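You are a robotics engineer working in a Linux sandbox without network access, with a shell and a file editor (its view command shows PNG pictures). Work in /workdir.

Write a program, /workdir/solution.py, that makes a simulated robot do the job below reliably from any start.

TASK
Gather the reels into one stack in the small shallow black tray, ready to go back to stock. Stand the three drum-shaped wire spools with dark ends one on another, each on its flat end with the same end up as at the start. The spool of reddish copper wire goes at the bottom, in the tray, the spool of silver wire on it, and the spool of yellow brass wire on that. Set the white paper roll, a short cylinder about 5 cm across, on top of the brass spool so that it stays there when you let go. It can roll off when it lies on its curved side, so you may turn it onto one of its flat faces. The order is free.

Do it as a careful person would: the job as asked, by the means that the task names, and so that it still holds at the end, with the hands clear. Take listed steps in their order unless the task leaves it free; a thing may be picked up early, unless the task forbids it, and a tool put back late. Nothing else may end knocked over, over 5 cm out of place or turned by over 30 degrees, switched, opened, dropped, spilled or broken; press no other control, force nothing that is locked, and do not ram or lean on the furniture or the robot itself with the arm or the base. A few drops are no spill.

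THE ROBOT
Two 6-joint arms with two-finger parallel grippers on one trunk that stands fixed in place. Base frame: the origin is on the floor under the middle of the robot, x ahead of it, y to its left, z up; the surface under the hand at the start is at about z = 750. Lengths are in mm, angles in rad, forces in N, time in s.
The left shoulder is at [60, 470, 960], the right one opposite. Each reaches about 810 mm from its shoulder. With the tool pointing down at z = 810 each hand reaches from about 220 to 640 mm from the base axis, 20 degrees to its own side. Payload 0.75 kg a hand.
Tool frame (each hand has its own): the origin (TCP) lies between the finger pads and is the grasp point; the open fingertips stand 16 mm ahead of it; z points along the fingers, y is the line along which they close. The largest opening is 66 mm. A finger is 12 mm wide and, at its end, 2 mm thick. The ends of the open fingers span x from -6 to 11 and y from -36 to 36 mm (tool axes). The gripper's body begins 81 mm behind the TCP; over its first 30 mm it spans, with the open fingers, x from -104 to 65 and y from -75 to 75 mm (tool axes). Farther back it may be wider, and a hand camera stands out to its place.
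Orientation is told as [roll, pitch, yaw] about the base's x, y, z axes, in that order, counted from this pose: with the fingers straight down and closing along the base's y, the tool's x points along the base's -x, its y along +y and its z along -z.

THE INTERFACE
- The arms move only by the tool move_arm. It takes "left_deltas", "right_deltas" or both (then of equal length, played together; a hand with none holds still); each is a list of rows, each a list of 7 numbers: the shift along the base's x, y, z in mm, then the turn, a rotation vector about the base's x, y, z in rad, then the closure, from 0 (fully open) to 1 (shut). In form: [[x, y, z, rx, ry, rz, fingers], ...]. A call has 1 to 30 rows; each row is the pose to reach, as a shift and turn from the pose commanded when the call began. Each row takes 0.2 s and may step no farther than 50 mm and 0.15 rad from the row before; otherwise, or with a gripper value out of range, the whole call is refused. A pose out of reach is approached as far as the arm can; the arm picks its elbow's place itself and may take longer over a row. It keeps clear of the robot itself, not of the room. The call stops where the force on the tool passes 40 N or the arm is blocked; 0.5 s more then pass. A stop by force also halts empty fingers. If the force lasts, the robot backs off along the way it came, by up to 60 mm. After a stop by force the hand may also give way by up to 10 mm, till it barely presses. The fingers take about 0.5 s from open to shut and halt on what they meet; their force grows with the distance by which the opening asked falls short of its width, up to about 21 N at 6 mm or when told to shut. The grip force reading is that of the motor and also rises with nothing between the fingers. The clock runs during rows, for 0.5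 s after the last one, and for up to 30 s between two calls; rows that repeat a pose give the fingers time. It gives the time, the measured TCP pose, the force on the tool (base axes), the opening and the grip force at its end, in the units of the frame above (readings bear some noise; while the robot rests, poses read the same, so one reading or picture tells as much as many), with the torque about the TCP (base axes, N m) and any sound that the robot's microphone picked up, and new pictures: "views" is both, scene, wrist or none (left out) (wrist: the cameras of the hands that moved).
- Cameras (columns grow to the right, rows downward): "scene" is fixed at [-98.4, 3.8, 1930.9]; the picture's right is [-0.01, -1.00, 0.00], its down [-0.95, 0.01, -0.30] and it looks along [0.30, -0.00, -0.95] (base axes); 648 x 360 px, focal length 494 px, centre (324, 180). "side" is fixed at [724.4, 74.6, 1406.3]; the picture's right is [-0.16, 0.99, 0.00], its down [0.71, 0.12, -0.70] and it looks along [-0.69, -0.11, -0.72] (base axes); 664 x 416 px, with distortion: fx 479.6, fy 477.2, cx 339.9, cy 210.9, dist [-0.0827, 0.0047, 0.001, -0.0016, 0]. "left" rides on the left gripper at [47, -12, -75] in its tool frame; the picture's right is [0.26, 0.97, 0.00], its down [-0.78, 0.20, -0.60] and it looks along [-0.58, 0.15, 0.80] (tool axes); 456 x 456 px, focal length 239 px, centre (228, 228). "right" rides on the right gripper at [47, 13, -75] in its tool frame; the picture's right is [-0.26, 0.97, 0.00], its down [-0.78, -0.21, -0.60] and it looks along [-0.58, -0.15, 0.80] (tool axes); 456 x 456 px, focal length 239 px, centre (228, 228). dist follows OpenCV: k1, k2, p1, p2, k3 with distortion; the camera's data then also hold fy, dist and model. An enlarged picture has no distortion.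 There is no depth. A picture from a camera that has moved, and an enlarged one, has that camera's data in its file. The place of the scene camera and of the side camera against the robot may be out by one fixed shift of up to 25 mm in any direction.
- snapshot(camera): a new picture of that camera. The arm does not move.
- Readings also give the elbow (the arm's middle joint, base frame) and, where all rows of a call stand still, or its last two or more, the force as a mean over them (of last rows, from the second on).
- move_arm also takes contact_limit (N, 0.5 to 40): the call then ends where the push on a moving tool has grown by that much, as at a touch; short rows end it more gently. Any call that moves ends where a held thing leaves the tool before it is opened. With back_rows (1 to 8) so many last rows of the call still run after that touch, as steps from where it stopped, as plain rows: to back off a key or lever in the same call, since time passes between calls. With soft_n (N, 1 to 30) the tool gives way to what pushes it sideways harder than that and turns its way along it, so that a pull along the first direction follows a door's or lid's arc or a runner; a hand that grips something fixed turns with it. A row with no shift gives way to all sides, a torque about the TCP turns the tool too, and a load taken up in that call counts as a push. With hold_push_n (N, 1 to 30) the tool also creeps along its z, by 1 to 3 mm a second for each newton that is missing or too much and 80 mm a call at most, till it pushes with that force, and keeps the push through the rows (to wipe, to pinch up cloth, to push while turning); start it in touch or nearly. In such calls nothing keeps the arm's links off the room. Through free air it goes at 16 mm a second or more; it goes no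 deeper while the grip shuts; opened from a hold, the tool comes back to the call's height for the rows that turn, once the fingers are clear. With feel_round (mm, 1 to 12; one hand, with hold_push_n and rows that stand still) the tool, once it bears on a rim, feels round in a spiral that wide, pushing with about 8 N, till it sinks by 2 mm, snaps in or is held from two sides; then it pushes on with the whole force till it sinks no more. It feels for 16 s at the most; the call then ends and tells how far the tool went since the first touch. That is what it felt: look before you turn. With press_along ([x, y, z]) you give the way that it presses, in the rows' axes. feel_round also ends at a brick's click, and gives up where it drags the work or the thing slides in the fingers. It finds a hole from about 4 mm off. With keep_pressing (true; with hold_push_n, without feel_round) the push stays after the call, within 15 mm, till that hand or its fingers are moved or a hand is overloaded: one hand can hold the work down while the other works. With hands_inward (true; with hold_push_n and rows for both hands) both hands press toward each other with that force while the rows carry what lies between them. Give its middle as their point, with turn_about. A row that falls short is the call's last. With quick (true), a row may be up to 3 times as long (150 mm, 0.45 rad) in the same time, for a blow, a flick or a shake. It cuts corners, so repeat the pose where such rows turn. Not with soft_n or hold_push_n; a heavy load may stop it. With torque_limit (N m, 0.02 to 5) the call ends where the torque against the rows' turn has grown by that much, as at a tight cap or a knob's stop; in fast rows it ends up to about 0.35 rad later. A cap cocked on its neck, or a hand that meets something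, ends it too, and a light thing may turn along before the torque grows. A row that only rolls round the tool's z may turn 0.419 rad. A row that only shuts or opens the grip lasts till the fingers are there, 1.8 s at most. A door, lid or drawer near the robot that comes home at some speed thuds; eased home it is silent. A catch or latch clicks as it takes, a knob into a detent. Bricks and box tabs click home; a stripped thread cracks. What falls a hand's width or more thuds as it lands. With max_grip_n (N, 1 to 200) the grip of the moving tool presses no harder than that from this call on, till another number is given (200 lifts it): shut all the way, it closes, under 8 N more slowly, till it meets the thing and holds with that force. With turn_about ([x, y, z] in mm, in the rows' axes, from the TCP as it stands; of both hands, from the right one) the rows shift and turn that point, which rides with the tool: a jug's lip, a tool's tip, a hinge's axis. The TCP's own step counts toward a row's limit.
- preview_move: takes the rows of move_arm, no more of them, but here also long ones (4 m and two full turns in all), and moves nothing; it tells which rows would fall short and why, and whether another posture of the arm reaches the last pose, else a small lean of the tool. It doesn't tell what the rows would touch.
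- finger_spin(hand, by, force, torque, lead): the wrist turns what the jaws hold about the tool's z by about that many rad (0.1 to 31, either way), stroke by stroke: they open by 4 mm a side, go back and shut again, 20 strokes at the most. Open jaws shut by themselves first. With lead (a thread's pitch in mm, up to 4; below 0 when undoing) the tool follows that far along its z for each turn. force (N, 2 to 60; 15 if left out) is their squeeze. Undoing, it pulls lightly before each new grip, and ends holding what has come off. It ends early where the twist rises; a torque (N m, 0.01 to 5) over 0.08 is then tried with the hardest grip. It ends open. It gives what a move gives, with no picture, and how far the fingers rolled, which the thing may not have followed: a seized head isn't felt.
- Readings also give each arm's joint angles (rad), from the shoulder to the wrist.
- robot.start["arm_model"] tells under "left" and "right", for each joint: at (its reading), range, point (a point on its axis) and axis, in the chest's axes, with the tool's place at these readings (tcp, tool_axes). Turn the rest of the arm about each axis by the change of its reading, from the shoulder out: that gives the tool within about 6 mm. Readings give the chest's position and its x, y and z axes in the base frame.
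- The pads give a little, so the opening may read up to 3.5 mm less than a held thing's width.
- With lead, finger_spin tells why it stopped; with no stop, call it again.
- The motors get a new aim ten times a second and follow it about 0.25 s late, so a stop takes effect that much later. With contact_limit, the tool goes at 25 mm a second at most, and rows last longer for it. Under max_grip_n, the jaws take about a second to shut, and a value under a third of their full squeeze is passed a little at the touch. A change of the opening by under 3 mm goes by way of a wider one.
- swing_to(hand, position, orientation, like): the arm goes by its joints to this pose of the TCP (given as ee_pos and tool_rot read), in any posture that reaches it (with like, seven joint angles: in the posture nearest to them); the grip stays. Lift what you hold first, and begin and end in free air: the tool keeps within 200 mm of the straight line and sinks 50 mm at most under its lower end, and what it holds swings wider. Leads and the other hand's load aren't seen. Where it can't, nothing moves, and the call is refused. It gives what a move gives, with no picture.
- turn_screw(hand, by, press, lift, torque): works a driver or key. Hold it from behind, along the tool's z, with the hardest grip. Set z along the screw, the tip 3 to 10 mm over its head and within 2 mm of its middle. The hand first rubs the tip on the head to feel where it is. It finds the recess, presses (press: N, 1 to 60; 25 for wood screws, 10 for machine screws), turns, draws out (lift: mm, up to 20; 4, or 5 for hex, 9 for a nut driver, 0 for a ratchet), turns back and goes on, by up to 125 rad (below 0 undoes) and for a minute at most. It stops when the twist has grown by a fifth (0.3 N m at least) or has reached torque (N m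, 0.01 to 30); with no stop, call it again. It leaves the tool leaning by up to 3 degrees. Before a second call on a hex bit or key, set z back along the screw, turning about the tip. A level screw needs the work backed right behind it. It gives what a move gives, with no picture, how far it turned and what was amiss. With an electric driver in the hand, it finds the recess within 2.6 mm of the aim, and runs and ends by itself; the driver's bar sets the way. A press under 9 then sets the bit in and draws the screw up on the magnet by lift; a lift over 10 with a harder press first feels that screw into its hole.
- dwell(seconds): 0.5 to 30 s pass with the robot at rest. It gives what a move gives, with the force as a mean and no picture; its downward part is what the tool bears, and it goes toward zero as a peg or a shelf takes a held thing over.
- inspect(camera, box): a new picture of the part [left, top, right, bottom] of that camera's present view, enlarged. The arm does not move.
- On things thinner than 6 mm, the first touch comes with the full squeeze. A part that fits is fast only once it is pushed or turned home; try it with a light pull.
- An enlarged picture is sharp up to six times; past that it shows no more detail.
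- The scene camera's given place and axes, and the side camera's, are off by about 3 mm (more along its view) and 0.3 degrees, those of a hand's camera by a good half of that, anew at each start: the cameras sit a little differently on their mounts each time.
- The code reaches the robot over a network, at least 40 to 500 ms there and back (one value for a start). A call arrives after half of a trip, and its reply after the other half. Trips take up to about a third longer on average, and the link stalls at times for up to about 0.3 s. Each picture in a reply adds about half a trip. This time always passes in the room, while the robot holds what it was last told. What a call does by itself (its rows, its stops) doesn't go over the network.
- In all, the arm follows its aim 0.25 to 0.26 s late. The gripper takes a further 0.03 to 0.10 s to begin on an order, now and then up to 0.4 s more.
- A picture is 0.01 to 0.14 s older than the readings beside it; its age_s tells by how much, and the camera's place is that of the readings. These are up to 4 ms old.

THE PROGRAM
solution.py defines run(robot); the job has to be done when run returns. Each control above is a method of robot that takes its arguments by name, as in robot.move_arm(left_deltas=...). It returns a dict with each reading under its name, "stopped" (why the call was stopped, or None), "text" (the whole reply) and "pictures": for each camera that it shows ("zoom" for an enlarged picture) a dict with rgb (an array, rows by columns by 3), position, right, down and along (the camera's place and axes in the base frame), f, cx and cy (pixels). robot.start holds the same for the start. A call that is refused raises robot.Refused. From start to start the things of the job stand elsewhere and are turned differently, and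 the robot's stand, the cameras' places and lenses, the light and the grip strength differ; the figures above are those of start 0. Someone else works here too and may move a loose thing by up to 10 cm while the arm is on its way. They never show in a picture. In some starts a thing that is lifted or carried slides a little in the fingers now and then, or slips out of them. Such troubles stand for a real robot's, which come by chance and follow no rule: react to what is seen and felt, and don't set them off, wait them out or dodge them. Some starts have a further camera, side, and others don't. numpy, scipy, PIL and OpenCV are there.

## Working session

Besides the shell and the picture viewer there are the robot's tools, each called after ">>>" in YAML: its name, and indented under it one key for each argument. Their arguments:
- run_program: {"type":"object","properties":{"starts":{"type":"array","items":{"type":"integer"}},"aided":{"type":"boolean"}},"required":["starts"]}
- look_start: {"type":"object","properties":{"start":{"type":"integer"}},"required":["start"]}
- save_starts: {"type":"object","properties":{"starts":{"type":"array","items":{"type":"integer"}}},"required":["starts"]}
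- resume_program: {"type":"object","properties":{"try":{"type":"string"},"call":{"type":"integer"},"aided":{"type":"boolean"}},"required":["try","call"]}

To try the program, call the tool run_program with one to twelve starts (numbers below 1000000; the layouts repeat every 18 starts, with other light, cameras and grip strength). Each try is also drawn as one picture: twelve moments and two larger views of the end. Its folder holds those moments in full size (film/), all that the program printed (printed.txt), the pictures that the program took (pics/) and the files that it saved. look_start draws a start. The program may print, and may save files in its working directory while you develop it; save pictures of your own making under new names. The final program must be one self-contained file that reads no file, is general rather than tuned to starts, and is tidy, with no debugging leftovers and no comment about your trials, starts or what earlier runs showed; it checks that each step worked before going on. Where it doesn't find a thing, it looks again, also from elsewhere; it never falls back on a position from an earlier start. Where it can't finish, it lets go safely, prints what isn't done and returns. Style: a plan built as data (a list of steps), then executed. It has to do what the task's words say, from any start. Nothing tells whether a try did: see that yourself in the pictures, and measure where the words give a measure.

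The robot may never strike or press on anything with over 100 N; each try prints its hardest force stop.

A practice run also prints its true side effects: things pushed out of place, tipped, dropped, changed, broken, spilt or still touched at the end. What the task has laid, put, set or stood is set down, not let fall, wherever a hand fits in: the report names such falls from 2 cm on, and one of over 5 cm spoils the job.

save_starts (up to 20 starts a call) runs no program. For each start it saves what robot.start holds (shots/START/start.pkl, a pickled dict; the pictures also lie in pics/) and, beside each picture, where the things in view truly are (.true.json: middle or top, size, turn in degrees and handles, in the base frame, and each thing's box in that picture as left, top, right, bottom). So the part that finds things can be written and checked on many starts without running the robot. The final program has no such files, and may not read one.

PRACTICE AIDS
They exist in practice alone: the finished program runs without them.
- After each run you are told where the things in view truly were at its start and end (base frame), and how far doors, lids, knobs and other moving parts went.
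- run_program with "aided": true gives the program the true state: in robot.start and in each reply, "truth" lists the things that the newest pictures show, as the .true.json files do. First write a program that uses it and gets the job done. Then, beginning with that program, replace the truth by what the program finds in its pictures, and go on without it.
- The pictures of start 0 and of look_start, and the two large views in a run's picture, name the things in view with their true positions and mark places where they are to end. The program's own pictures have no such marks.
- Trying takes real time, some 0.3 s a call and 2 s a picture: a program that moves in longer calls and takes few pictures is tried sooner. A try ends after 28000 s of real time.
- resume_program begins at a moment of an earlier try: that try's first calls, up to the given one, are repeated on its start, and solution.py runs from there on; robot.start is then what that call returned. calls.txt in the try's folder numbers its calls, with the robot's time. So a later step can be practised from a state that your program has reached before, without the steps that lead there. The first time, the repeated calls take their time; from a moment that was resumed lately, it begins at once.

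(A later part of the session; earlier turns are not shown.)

View /workdir/runs/023_start1003/film.png

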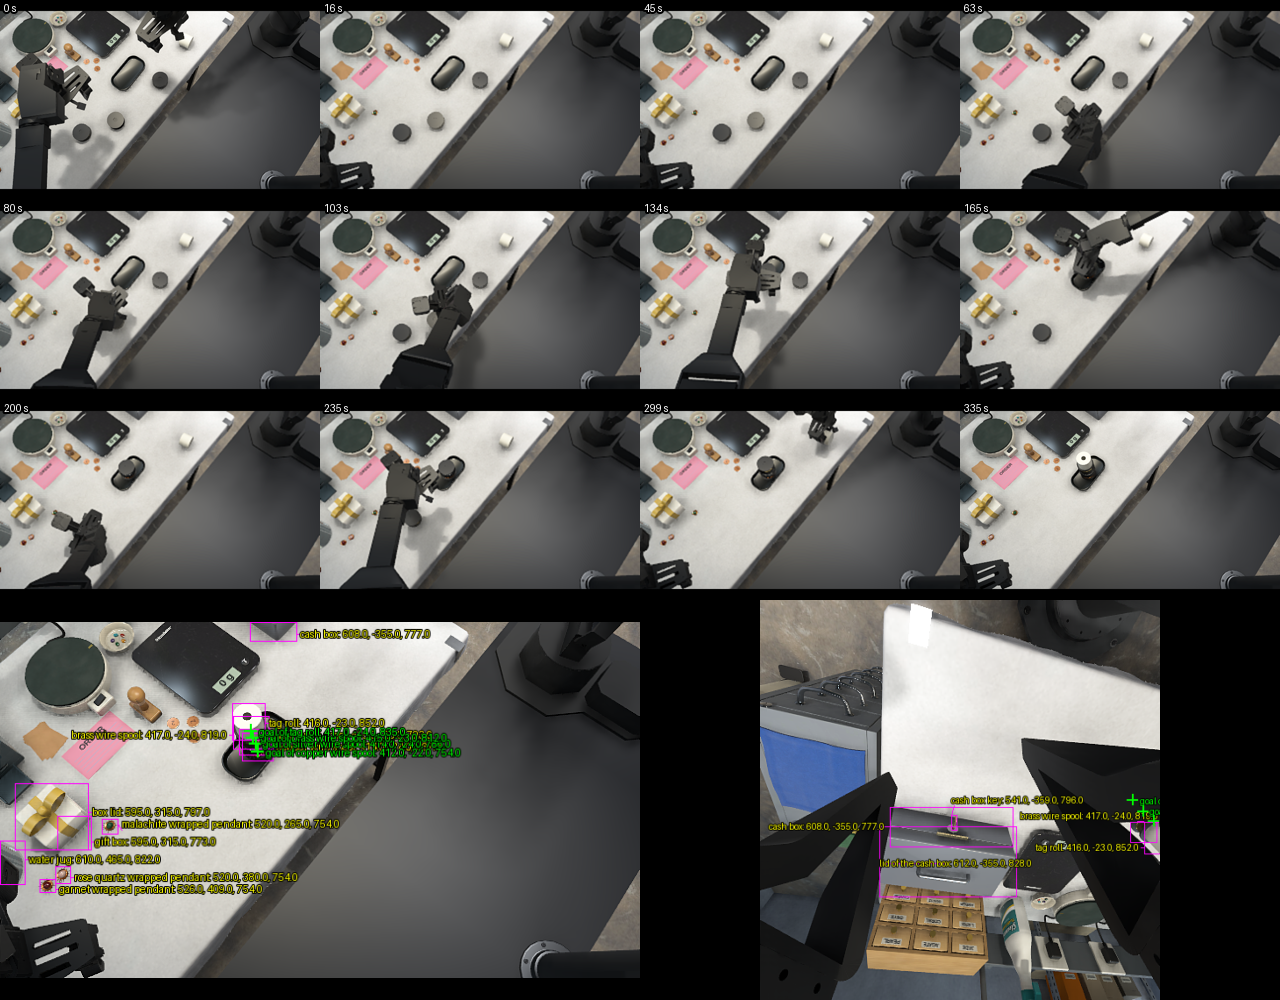

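```bash
cd /workdir && for d in runs/023_*; do echo "== $d"; cat $d/printed.txt; cmp $d/solution.py solution.py; done; sed -n 1590,1654p solution.py
```

```text
== runs/023_start1000
The stack stands in the tray.
== runs/023_start1001
While trying to stand the copper spool on the tray: the copper spool is not where it was.
The stack stands in the tray.
== runs/023_start1002
The stack stands in the tray.
== runs/023_start1003
While trying to stand the copper spool on the tray: the copper spool sits badly in the fingers.
While trying to stand the brass spool on the silver spool: the brass spool left the fingers.
The stack stands in the tray.
== runs/023_start1004
The stack stands in the tray.
== runs/023_start1005
While trying to stand the copper spool on the tray: the copper spool is not where it was.
While trying to stand the copper spool on the tray: the copper spool sits badly in the fingers.
The stack stands in the tray.
== runs/023_start1006
While trying to stand the copper spool on the tray: the copper spool is not where it was.
The stack stands in the tray.
== runs/023_start1007
While trying to stand the silver spool on the copper spool: the silver spool is not where it was.
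The stack stands in the tray.
== runs/023_start1008
While trying to stand the copper spool on the tray: the copper spool is not where it was.
The stack stands in the tray.
== runs/023_start1009
The stack stands in the tray.
== runs/023_start1010
While trying to stand the brass spool on the silver spool: the brass spool is not where it was.
The stack stands in the tray.
== runs/023_start166
The stack stands in the tray.
                return self.set_on(grasp, base)
        self.hand_over(thing, base)


# -------------------------------------------------------------------- plan

@dataclass
class Step:
    what: str
    action: object
    done: object
    names: tuple = ()

    def things(self, job):
        return [job.things[name] for name in self.names]


def stacking(name, base):
    return Step(f"stand the {name} on the {base}", Job.stack,
                lambda job, thing, base: thing.base is base and not thing.askew, (name, base))


FREE_HANDS = Step("free the hands", Job.free_hands, lambda job: job.hands_free)
CLEAR_HANDS = Step("draw the hands clear", Job.park, lambda job: all(arm.parked for arm in job.arms))

# The first step that isn't done is taken next, so the first three come round again whenever they are needed.
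PLAN = [
    FREE_HANDS,
    Step("find the tray, the spools and the roll", Job.find_things, lambda job: not job.missing()),
    Step("see that the stack stands", Job.check_pile, lambda job: job.checked),
    stacking("copper spool", "tray"),
    stacking("silver spool", "copper spool"),
    stacking("brass spool", "silver spool"),
    stacking("roll", "brass spool"),
    CLEAR_HANDS,
]
WIND_UP = [FREE_HANDS, CLEAR_HANDS]
MOST_STEPS, MOST_SETBACKS, MOST_REPEATS = 120, 24, 8


def left_to_do(job, plan):
    return [step for step in plan if not step.done(job, *step.things(job))]


def execute(robot, job, plan):
    """Take steps till the plan is done, or till the setbacks show that it can't be."""
    setbacks = Counter()
    for _ in range(MOST_STEPS):
        steps = left_to_do(job, plan)
        if not steps or sum(setbacks.values()) >= MOST_SETBACKS or MOST_REPEATS in setbacks.values():
            return
        try:
            steps[0].action(job, *steps[0].things(job))
        except (Setback, robot.Refused) as why:
            print(f"While trying to {steps[0].what}: {why}.")
            setbacks[str(why)] += 1
            job.hands_free = False


def run(robot):
    job = Job(robot)
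    execute(robot, job, PLAN)
    execute(robot, job, WIND_UP)
    undone = [step.what for step in left_to_do(job, PLAN)]
    print(f"Not done: {'; '.join(undone)}." if undone else "The stack stands in the tray.")
```

>>> run_program:
  starts: [1011,1013,1014,1015,1016,1017]

```text
start 1011: the program ran to its end; ended at 283 s after 154 calls; force stops 0; side effects: none; picture: runs/024_start1011/film.png
truly, at the start (base frame, mm): copper wire spool middle [245.0, 130.0, 763.0], turned 153.0 degrees; black tray top [388.0, -59.0, 754.0], turned 102.0 degrees; silver wire spool middle [218.0, -99.0, 763.0], turned 102.0 degrees; brass wire spool middle [371.0, 215.0, 763.0], turned -155.0 degrees; tag roll middle [287.0, -323.0, 775.0], turned 22.0 degrees; malachite wrapped pendant middle [470.0, 265.0, 754.0], turned -90.0 degrees; coin middle [472.0, 38.0, 751.0], turned -90.0 degrees; box lid middle [545.0, 315.0, 797.0], turned -90.0 degrees; coin middle [526.0, 42.0, 751.0], turned 50.0 degrees; coin middle [498.0, 15.0, 751.0], turned -20.0 degrees; gift box middle [545.0, 315.0, 773.0], turned -90.0 degrees; black tray middle [388.0, -59.0, 758.0], turned 102.0 degrees; rubber stamp middle [585.0, 55.0, 789.0], turned 0.0 degrees; order card middle [605.0, 165.0, 751.0], turned -90.0 degrees; rose quartz wrapped pendant middle [470.0, 380.0, 754.0], turned -90.0 degrees; bench scale tare button middle [499.0, -145.0, 769.0], slid to -0.0 (shut 0.0, open 2.0)
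truly, at the end (base frame, mm): copper wire spool middle [389.0, -57.0, 767.0], turned 46.0 degrees; black tray top [388.0, -59.0, 754.0], turned 102.0 degrees; silver wire spool middle [389.0, -58.0, 793.0], turned 103.0 degrees; brass wire spool middle [391.0, -58.0, 819.0], turned 152.0 degrees; tag roll middle [391.0, -57.0, 852.0], turned -26.0 degrees; cash box key middle [491.0, -359.0, 796.0], turned to 0.0 degrees (shut 0.0, open 90.0); rose quartz wrapped pendant middle [470.0, 380.0, 754.0], turned -90.0 degrees; garnet wrapped pendant middle [476.0, 409.0, 754.0], turned -90.0 degrees; lid of the cash box middle [562.0, -355.0, 828.0], turned to -0.0 degrees (shut 0.0, open 100.0); water jug middle [560.0, 465.0, 822.0], turned 110.0 degrees; turquoise wrapped pendant middle [472.0, 527.0, 754.0], turned -90.0 degrees; malachite wrapped pendant middle [470.0, 265.0, 754.0], turned -90.0 degrees; box lid middle [545.0, 315.0, 797.0], turned -90.0 degrees; gift box middle [545.0, 315.0, 773.0], turned -90.0 degrees; cash box middle [558.0, -355.0, 777.0], turned -90.0 degrees; jewellery brush middle [490.0, 610.0, 767.0], turned -90.0 degrees
truly, parts that move: bench scale tare button slides from 0 (shut) to 2 (open) mm: -0 at the start, -0 to -0 on the way, -0 at the end; cash box key turns from 0 (shut) to 90 (open) degrees: 0 at the start, 0 to 0 on the way, 0 at the end; lid of the cash box turns from 0 (shut) to 100 (open) degrees: -0 at the start, -0 to -0 on the way, -0 at the end; turntable switch turns from -12 (shut) to 12 (open) degrees: -12 at the start, -12 to -12 on the way, -12 at the end
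While trying to stand the brass spool on the silver spool: the brass spool left the fingers.
The stack stands in the tray.

start 1013: the program ran to its end; ended at 267 s after 156 calls; force stops 0; side effects: none; picture: runs/024_start1013/film.png
truly, at the start (base frame, mm): copper wire spool middle [337.0, -15.0, 763.0], turned -55.0 degrees; black tray top [454.0, -120.0, 754.0], turned 92.0 degrees; silver wire spool middle [313.0, -156.0, 763.0], turned 63.0 degrees; brass wire spool middle [372.0, 96.0, 763.0], turned 24.0 degrees; tag roll middle [455.0, -296.0, 775.0], turned -69.0 degrees; black tray middle [454.0, -120.0, 758.0], turned 92.0 degrees; bench scale tare button middle [549.0, -195.0, 769.0], slid to -0.0 (shut 0.0, open 2.0); coin middle [522.0, -12.0, 751.0], turned -90.0 degrees; coin middle [548.0, -35.0, 751.0], turned -20.0 degrees; lid of the cash box middle [612.0, -405.0, 828.0], turned to -0.0 degrees (shut 0.0, open 100.0); bench scale middle [635.0, -140.0, 759.0], turned -90.0 degrees; coin middle [576.0, -8.0, 751.0], turned 50.0 degrees; cash box middle [608.0, -405.0, 777.0], turned -90.0 degrees; malachite wrapped pendant middle [520.0, 215.0, 754.0], turned -90.0 degrees; rubber stamp middle [635.0, 5.0, 789.0], turned 0.0 degrees; box lid middle [595.0, 265.0, 797.0], turned -90.0 degrees
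truly, at the end (base frame, mm): copper wire spool middle [456.0, -119.0, 767.0], turned -89.0 degrees; black tray top [454.0, -120.0, 754.0], turned 92.0 degrees; silver wire spool middle [455.0, -118.0, 793.0], turned 37.0 degrees; brass wire spool middle [456.0, -117.0, 819.0], turned -11.0 degrees; tag roll middle [456.0, -117.0, 852.0], turned -28.0 degrees; cash box key middle [541.0, -409.0, 796.0], turned to 0.0 degrees (shut 0.0, open 90.0); garnet wrapped pendant middle [526.0, 359.0, 754.0], turned -90.0 degrees; rose quartz wrapped pendant middle [520.0, 330.0, 754.0], turned -90.0 degrees; turquoise wrapped pendant middle [522.0, 477.0, 754.0], turned -90.0 degrees; water jug middle [610.0, 415.0, 822.0], turned 110.0 degrees; lid of the cash box middle [612.0, -405.0, 828.0], turned to -0.0 degrees (shut 0.0, open 100.0); jewellery brush middle [540.0, 560.0, 767.0], turned -90.0 degrees; malachite wrapped pendant middle [520.0, 215.0, 754.0], turned -90.0 degrees; box lid middle [595.0, 265.0, 797.0], turned -90.0 degrees; cash box middle [608.0, -405.0, 777.0], turned -90.0 degrees; gift box middle [595.0, 265.0, 773.0], turned -90.0 degrees
truly, parts that move: bench scale tare button slides from 0 (shut) to 2 (open) mm: -0 at the start, -0 to -0 on the way, -0 at the end; lid of the cash box turns from 0 (shut) to 100 (open) degrees: -0 at the start, -0 to -0 on the way, -0 at the end; turntable switch turns from -12 (shut) to 12 (open) degrees: -12 at the start, -12 to -12 on the way, -12 at the end; cash box key turns from 0 (shut) to 90 (open) degrees: 0 at the start, 0 to 0 on the way, 0 at the end
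While trying to stand the brass spool on the silver spool: the brass spool is not where it was.
The stack stands in the tray.

start 1014: the program ran to its end; ended at 237 s after 133 calls; force stops 0; side effects: none; picture: runs/024_start1014/film.png
truly, at the start (base frame, mm): copper wire spool middle [306.0, 214.0, 763.0], turned 35.0 degrees; black tray top [425.0, 24.0, 754.0], turned 152.0 degrees; silver wire spool middle [285.0, -37.0, 763.0], turned -174.0 degrees; brass wire spool middle [406.0, 237.0, 763.0], turned 163.0 degrees; tag roll middle [473.0, -113.0, 775.0], turned -107.0 degrees; box lid middle [595.0, 365.0, 797.0], turned -90.0 degrees; rose quartz wrapped pendant middle [520.0, 430.0, 754.0], turned -90.0 degrees; water jug middle [610.0, 515.0, 822.0], turned 110.0 degrees; malachite wrapped pendant middle [520.0, 315.0, 754.0], turned -90.0 degrees; gift box middle [595.0, 365.0, 773.0], turned -90.0 degrees; garnet wrapped pendant middle [526.0, 459.0, 754.0], turned -90.0 degrees; black tray middle [425.0, 24.0, 758.0], turned 152.0 degrees; turquoise wrapped pendant middle [522.0, 577.0, 754.0], turned -90.0 degrees; print key of the tag printer middle [760.0, 347.0, 831.0], slid to -0.0 (shut 0.0, open 2.0); order card middle [655.0, 215.0, 751.0], turned -90.0 degrees; bench scale tare button middle [549.0, -95.0, 769.0], slid to -0.0 (shut 0.0, open 2.0)
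truly, at the end (base frame, mm): copper wire spool middle [425.0, 24.0, 767.0], turned 48.0 degrees; black tray top [425.0, 24.0, 754.0], turned 152.0 degrees; silver wire spool middle [424.0, 24.0, 793.0], turned -141.0 degrees; brass wire spool middle [421.0, 24.0, 819.0], turned -180.0 degrees; tag roll middle [421.0, 24.0, 852.0], turned -115.0 degrees; cash box key middle [541.0, -309.0, 796.0], turned to 0.0 degrees (shut 0.0, open 90.0); rose quartz wrapped pendant middle [520.0, 430.0, 754.0], turned -90.0 degrees; garnet wrapped pendant middle [526.0, 459.0, 754.0], turned -90.0 degrees; malachite wrapped pendant middle [520.0, 315.0, 754.0], turned -90.0 degrees; lid of the cash box middle [612.0, -305.0, 828.0], turned to -0.0 degrees (shut 0.0, open 100.0); box lid middle [595.0, 365.0, 797.0], turned -90.0 degrees; turquoise wrapped pendant middle [522.0, 577.0, 754.0], turned -90.0 degrees; water jug middle [610.0, 515.0, 822.0], turned 110.0 degrees; gift box middle [595.0, 365.0, 773.0], turned -90.0 degrees; cash box middle [608.0, -305.0, 777.0], turned -90.0 degrees; jewellery brush middle [540.0, 660.0, 767.0], turned -90.0 degrees
truly, parts that move: print key of the tag printer slides from 0 (shut) to 2 (open) mm: -0 at the start, -0 to -0 on the way, -0 at the end; bench scale tare button slides from 0 (shut) to 2 (open) mm: -0 at the start, -0 to -0 on the way, -0 at the end; cash box key turns from 0 (shut) to 90 (open) degrees: 0 at the start, 0 to 0 on the way, 0 at the end; lid of the cash box turns from 0 (shut) to 100 (open) degrees: -0 at the start, -0 to -0 on the way, -0 at the end; turntable switch turns from -12 (shut) to 12 (open) degrees: -12 at the start, -12 to -12 on the way, -12 at the end
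The stack stands in the tray.

start 1015: the program ran to its end; ended at 315 s after 152 calls; force stops 0; side effects: none; picture: runs/024_start1015/film.png
truly, at the start (base frame, mm): copper wire spool middle [248.0, 127.0, 763.0], turned -31.0 degrees; black tray top [376.0, 86.0, 754.0], turned 115.0 degrees; silver wire spool middle [227.0, -81.0, 763.0], turned 53.0 degrees; brass wire spool middle [357.0, 235.0, 763.0], turned -158.0 degrees; tag roll middle [424.0, -48.0, 775.0], turned -122.0 degrees; malachite wrapped pendant middle [470.0, 315.0, 754.0], turned -90.0 degrees; black tray middle [376.0, 86.0, 758.0], turned 115.0 degrees; bench scale tare button middle [499.0, -95.0, 769.0], slid to -0.0 (shut 0.0, open 2.0); coin middle [472.0, 88.0, 751.0], turned -90.0 degrees; box lid middle [545.0, 365.0, 797.0], turned -90.0 degrees; coin middle [498.0, 65.0, 751.0], turned -20.0 degrees; gift box middle [545.0, 365.0, 773.0], turned -90.0 degrees; rose quartz wrapped pendant middle [470.0, 430.0, 754.0], turned -90.0 degrees; coin middle [526.0, 92.0, 751.0], turned 50.0 degrees; bench scale middle [585.0, -40.0, 759.0], turned -90.0 degrees; rubber stamp middle [585.0, 105.0, 789.0], turned 0.0 degrees
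truly, at the end (base frame, mm): copper wire spool middle [376.0, 85.0, 767.0], turned -158.0 degrees; black tray top [376.0, 86.0, 754.0], turned 115.0 degrees; silver wire spool middle [378.0, 84.0, 793.0], turned 19.0 degrees; brass wire spool middle [377.0, 83.0, 819.0], turned -168.0 degrees; tag roll middle [378.0, 83.0, 852.0], turned -36.0 degrees; cash box key middle [491.0, -309.0, 796.0], turned to 0.0 degrees (shut 0.0, open 90.0); rose quartz wrapped pendant middle [470.0, 430.0, 754.0], turned -90.0 degrees; garnet wrapped pendant middle [476.0, 459.0, 754.0], turned -90.0 degrees; malachite wrapped pendant middle [470.0, 315.0, 754.0], turned -90.0 degrees; box lid middle [545.0, 365.0, 797.0], turned -90.0 degrees; lid of the cash box middle [562.0, -305.0, 828.0], turned to -0.0 degrees (shut 0.0, open 100.0); water jug middle [560.0, 515.0, 822.0], turned 110.0 degrees; gift box middle [545.0, 365.0, 773.0], turned -90.0 degrees; turquoise wrapped pendant middle [472.0, 577.0, 754.0], turned -90.0 degrees; cash box middle [558.0, -305.0, 777.0], turned -90.0 degrees; jewellery brush middle [490.0, 660.0, 767.0], turned -90.0 degrees
truly, parts that move: bench scale tare button slides from 0 (shut) to 2 (open) mm: -0 at the start, -0 to -0 on the way, -0 at the end; cash box key turns from 0 (shut) to 90 (open) degrees: 0 at the start, 0 to 0 on the way, 0 at the end; lid of the cash box turns from 0 (shut) to 100 (open) degrees: -0 at the start, -0 to -0 on the way, -0 at the end; turntable switch turns from -12 (shut) to 12 (open) degrees: -12 at the start, -12 to -12 on the way, -12 at the end
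While trying to stand the silver spool on the copper spool: the silver spool left the fingers.
The stack stands in the tray.

start 1016: the program ran to its end; ended at 278 s after 129 calls; force stops 0; side effects: none; picture: runs/024_start1016/film.png
truly, at the start (base frame, mm): copper wire spool middle [252.0, 92.0, 763.0], turned -125.0 degrees; black tray top [378.0, -16.0, 754.0], turned -107.0 degrees; silver wire spool middle [241.0, -140.0, 763.0], turned 63.0 degrees; brass wire spool middle [340.0, 110.0, 763.0], turned -90.0 degrees; tag roll middle [386.0, -252.0, 775.0], turned -173.0 degrees; black tray middle [378.0, -16.0, 758.0], turned -107.0 degrees; malachite wrapped pendant middle [470.0, 215.0, 754.0], turned -90.0 degrees; box lid middle [545.0, 265.0, 797.0], turned -90.0 degrees; bench scale tare button middle [499.0, -195.0, 769.0], slid to -0.0 (shut 0.0, open 2.0); coin middle [472.0, -12.0, 751.0], turned -90.0 degrees; gift box middle [545.0, 265.0, 773.0], turned -90.0 degrees; rose quartz wrapped pendant middle [470.0, 330.0, 754.0], turned -90.0 degrees; coin middle [498.0, -35.0, 751.0], turned -20.0 degrees; coin middle [526.0, -8.0, 751.0], turned 50.0 degrees; rubber stamp middle [585.0, 5.0, 789.0], turned 0.0 degrees; garnet wrapped pendant middle [476.0, 359.0, 754.0], turned -90.0 degrees
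truly, at the end (base frame, mm): copper wire spool middle [379.0, -14.0, 767.0], turned 132.0 degrees; black tray top [378.0, -16.0, 754.0], turned -107.0 degrees; silver wire spool middle [379.0, -13.0, 793.0], turned -80.0 degrees; brass wire spool middle [380.0, -15.0, 819.0], turned -111.0 degrees; tag roll middle [380.0, -14.0, 852.0], turned 50.0 degrees; cash box key middle [491.0, -409.0, 796.0], turned to 0.0 degrees (shut 0.0, open 90.0); garnet wrapped pendant middle [476.0, 359.0, 754.0], turned -90.0 degrees; turquoise wrapped pendant middle [472.0, 477.0, 754.0], turned -90.0 degrees; rose quartz wrapped pendant middle [470.0, 330.0, 754.0], turned -90.0 degrees; lid of the cash box middle [562.0, -405.0, 828.0], turned to -0.0 degrees (shut 0.0, open 100.0); water jug middle [560.0, 415.0, 822.0], turned 110.0 degrees; jewellery brush middle [490.0, 560.0, 767.0], turned -90.0 degrees; box lid middle [545.0, 265.0, 797.0], turned -90.0 degrees; cash box middle [558.0, -405.0, 777.0], turned -90.0 degrees; malachite wrapped pendant middle [470.0, 215.0, 754.0], turned -90.0 degrees; bench scale tare button middle [499.0, -195.0, 769.0], slid to -0.0 (shut 0.0, open 2.0)
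truly, parts that move: bench scale tare button slides from 0 (shut) to 2 (open) mm: -0 at the start, -0 to -0 on the way, -0 at the end; cash box key turns from 0 (shut) to 90 (open) degrees: 0 at the start, 0 to 0 on the way, 0 at the end; lid of the cash box turns from 0 (shut) to 100 (open) degrees: -0 at the start, -0 to -0 on the way, -0 at the end; turntable switch turns from -12 (shut) to 12 (open) degrees: -12 at the start, -12 to -12 on the way, -12 at the end
The stack stands in the tray.

start 1017: the program ran to its end; ended at 248 s after 133 calls; force stops 0; side effects: none; picture: runs/024_start1017/film.png
truly, at the start (base frame, mm): copper wire spool middle [233.0, 89.0, 763.0], turned 2.0 degrees; black tray top [391.0, 33.0, 754.0], turned -73.0 degrees; silver wire spool middle [222.0, -124.0, 763.0], turned -41.0 degrees; brass wire spool middle [294.0, 175.0, 763.0], turned 152.0 degrees; tag roll middle [235.0, -262.0, 775.0], turned -31.0 degrees; bench scale tare button middle [499.0, -195.0, 769.0], slid to -0.0 (shut 0.0, open 2.0); coin middle [498.0, -35.0, 751.0], turned -20.0 degrees; coin middle [472.0, -12.0, 751.0], turned -90.0 degrees; black tray middle [391.0, 33.0, 758.0], turned -73.0 degrees; bench scale middle [585.0, -140.0, 759.0], turned -90.0 degrees; coin middle [526.0, -8.0, 751.0], turned 50.0 degrees; malachite wrapped pendant middle [470.0, 215.0, 754.0], turned -90.0 degrees; box lid middle [545.0, 265.0, 797.0], turned -90.0 degrees; rubber stamp middle [585.0, 5.0, 789.0], turned 0.0 degrees; rose quartz wrapped pendant middle [470.0, 330.0, 754.0], turned -90.0 degrees; gift box middle [545.0, 265.0, 773.0], turned -90.0 degrees
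truly, at the end (base frame, mm): copper wire spool middle [392.0, 34.0, 767.0], turned -173.0 degrees; black tray top [391.0, 33.0, 754.0], turned -73.0 degrees; silver wire spool middle [393.0, 35.0, 793.0], turned -134.0 degrees; brass wire spool middle [394.0, 35.0, 819.0], turned 152.0 degrees; tag roll middle [395.0, 36.0, 852.0], turned 52.0 degrees; cash box key middle [491.0, -409.0, 796.0], turned to 0.0 degrees (shut 0.0, open 90.0); garnet wrapped pendant middle [476.0, 359.0, 754.0], turned -90.0 degrees; rose quartz wrapped pendant middle [470.0, 330.0, 754.0], turned -90.0 degrees; turquoise wrapped pendant middle [472.0, 477.0, 754.0], turned -90.0 degrees; lid of the cash box middle [562.0, -405.0, 828.0], turned to -0.0 degrees (shut 0.0, open 100.0); water jug middle [560.0, 415.0, 822.0], turned 110.0 degrees; jewellery brush middle [490.0, 560.0, 767.0], turned -90.0 degrees; box lid middle [545.0, 265.0, 797.0], turned -90.0 degrees; cash box middle [558.0, -405.0, 777.0], turned -90.0 degrees; malachite wrapped pendant middle [470.0, 215.0, 754.0], turned -90.0 degrees; gift box middle [545.0, 265.0, 773.0], turned -90.0 degrees
truly, parts that move: bench scale tare button slides from 0 (shut) to 2 (open) mm: -0 at the start, -0 to -0 on the way, -0 at the end; cash box key turns from 0 (shut) to 90 (open) degrees: 0 at the start, 0 to 0 on the way, 0 at the end; lid of the cash box turns from 0 (shut) to 100 (open) degrees: -0 at the start, -0 to -0 on the way, -0 at the end; turntable switch turns from -12 (shut) to 12 (open) degrees: -12 at the start, -12 to -12 on the way, -12 at the end
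The stack stands in the tray.
```

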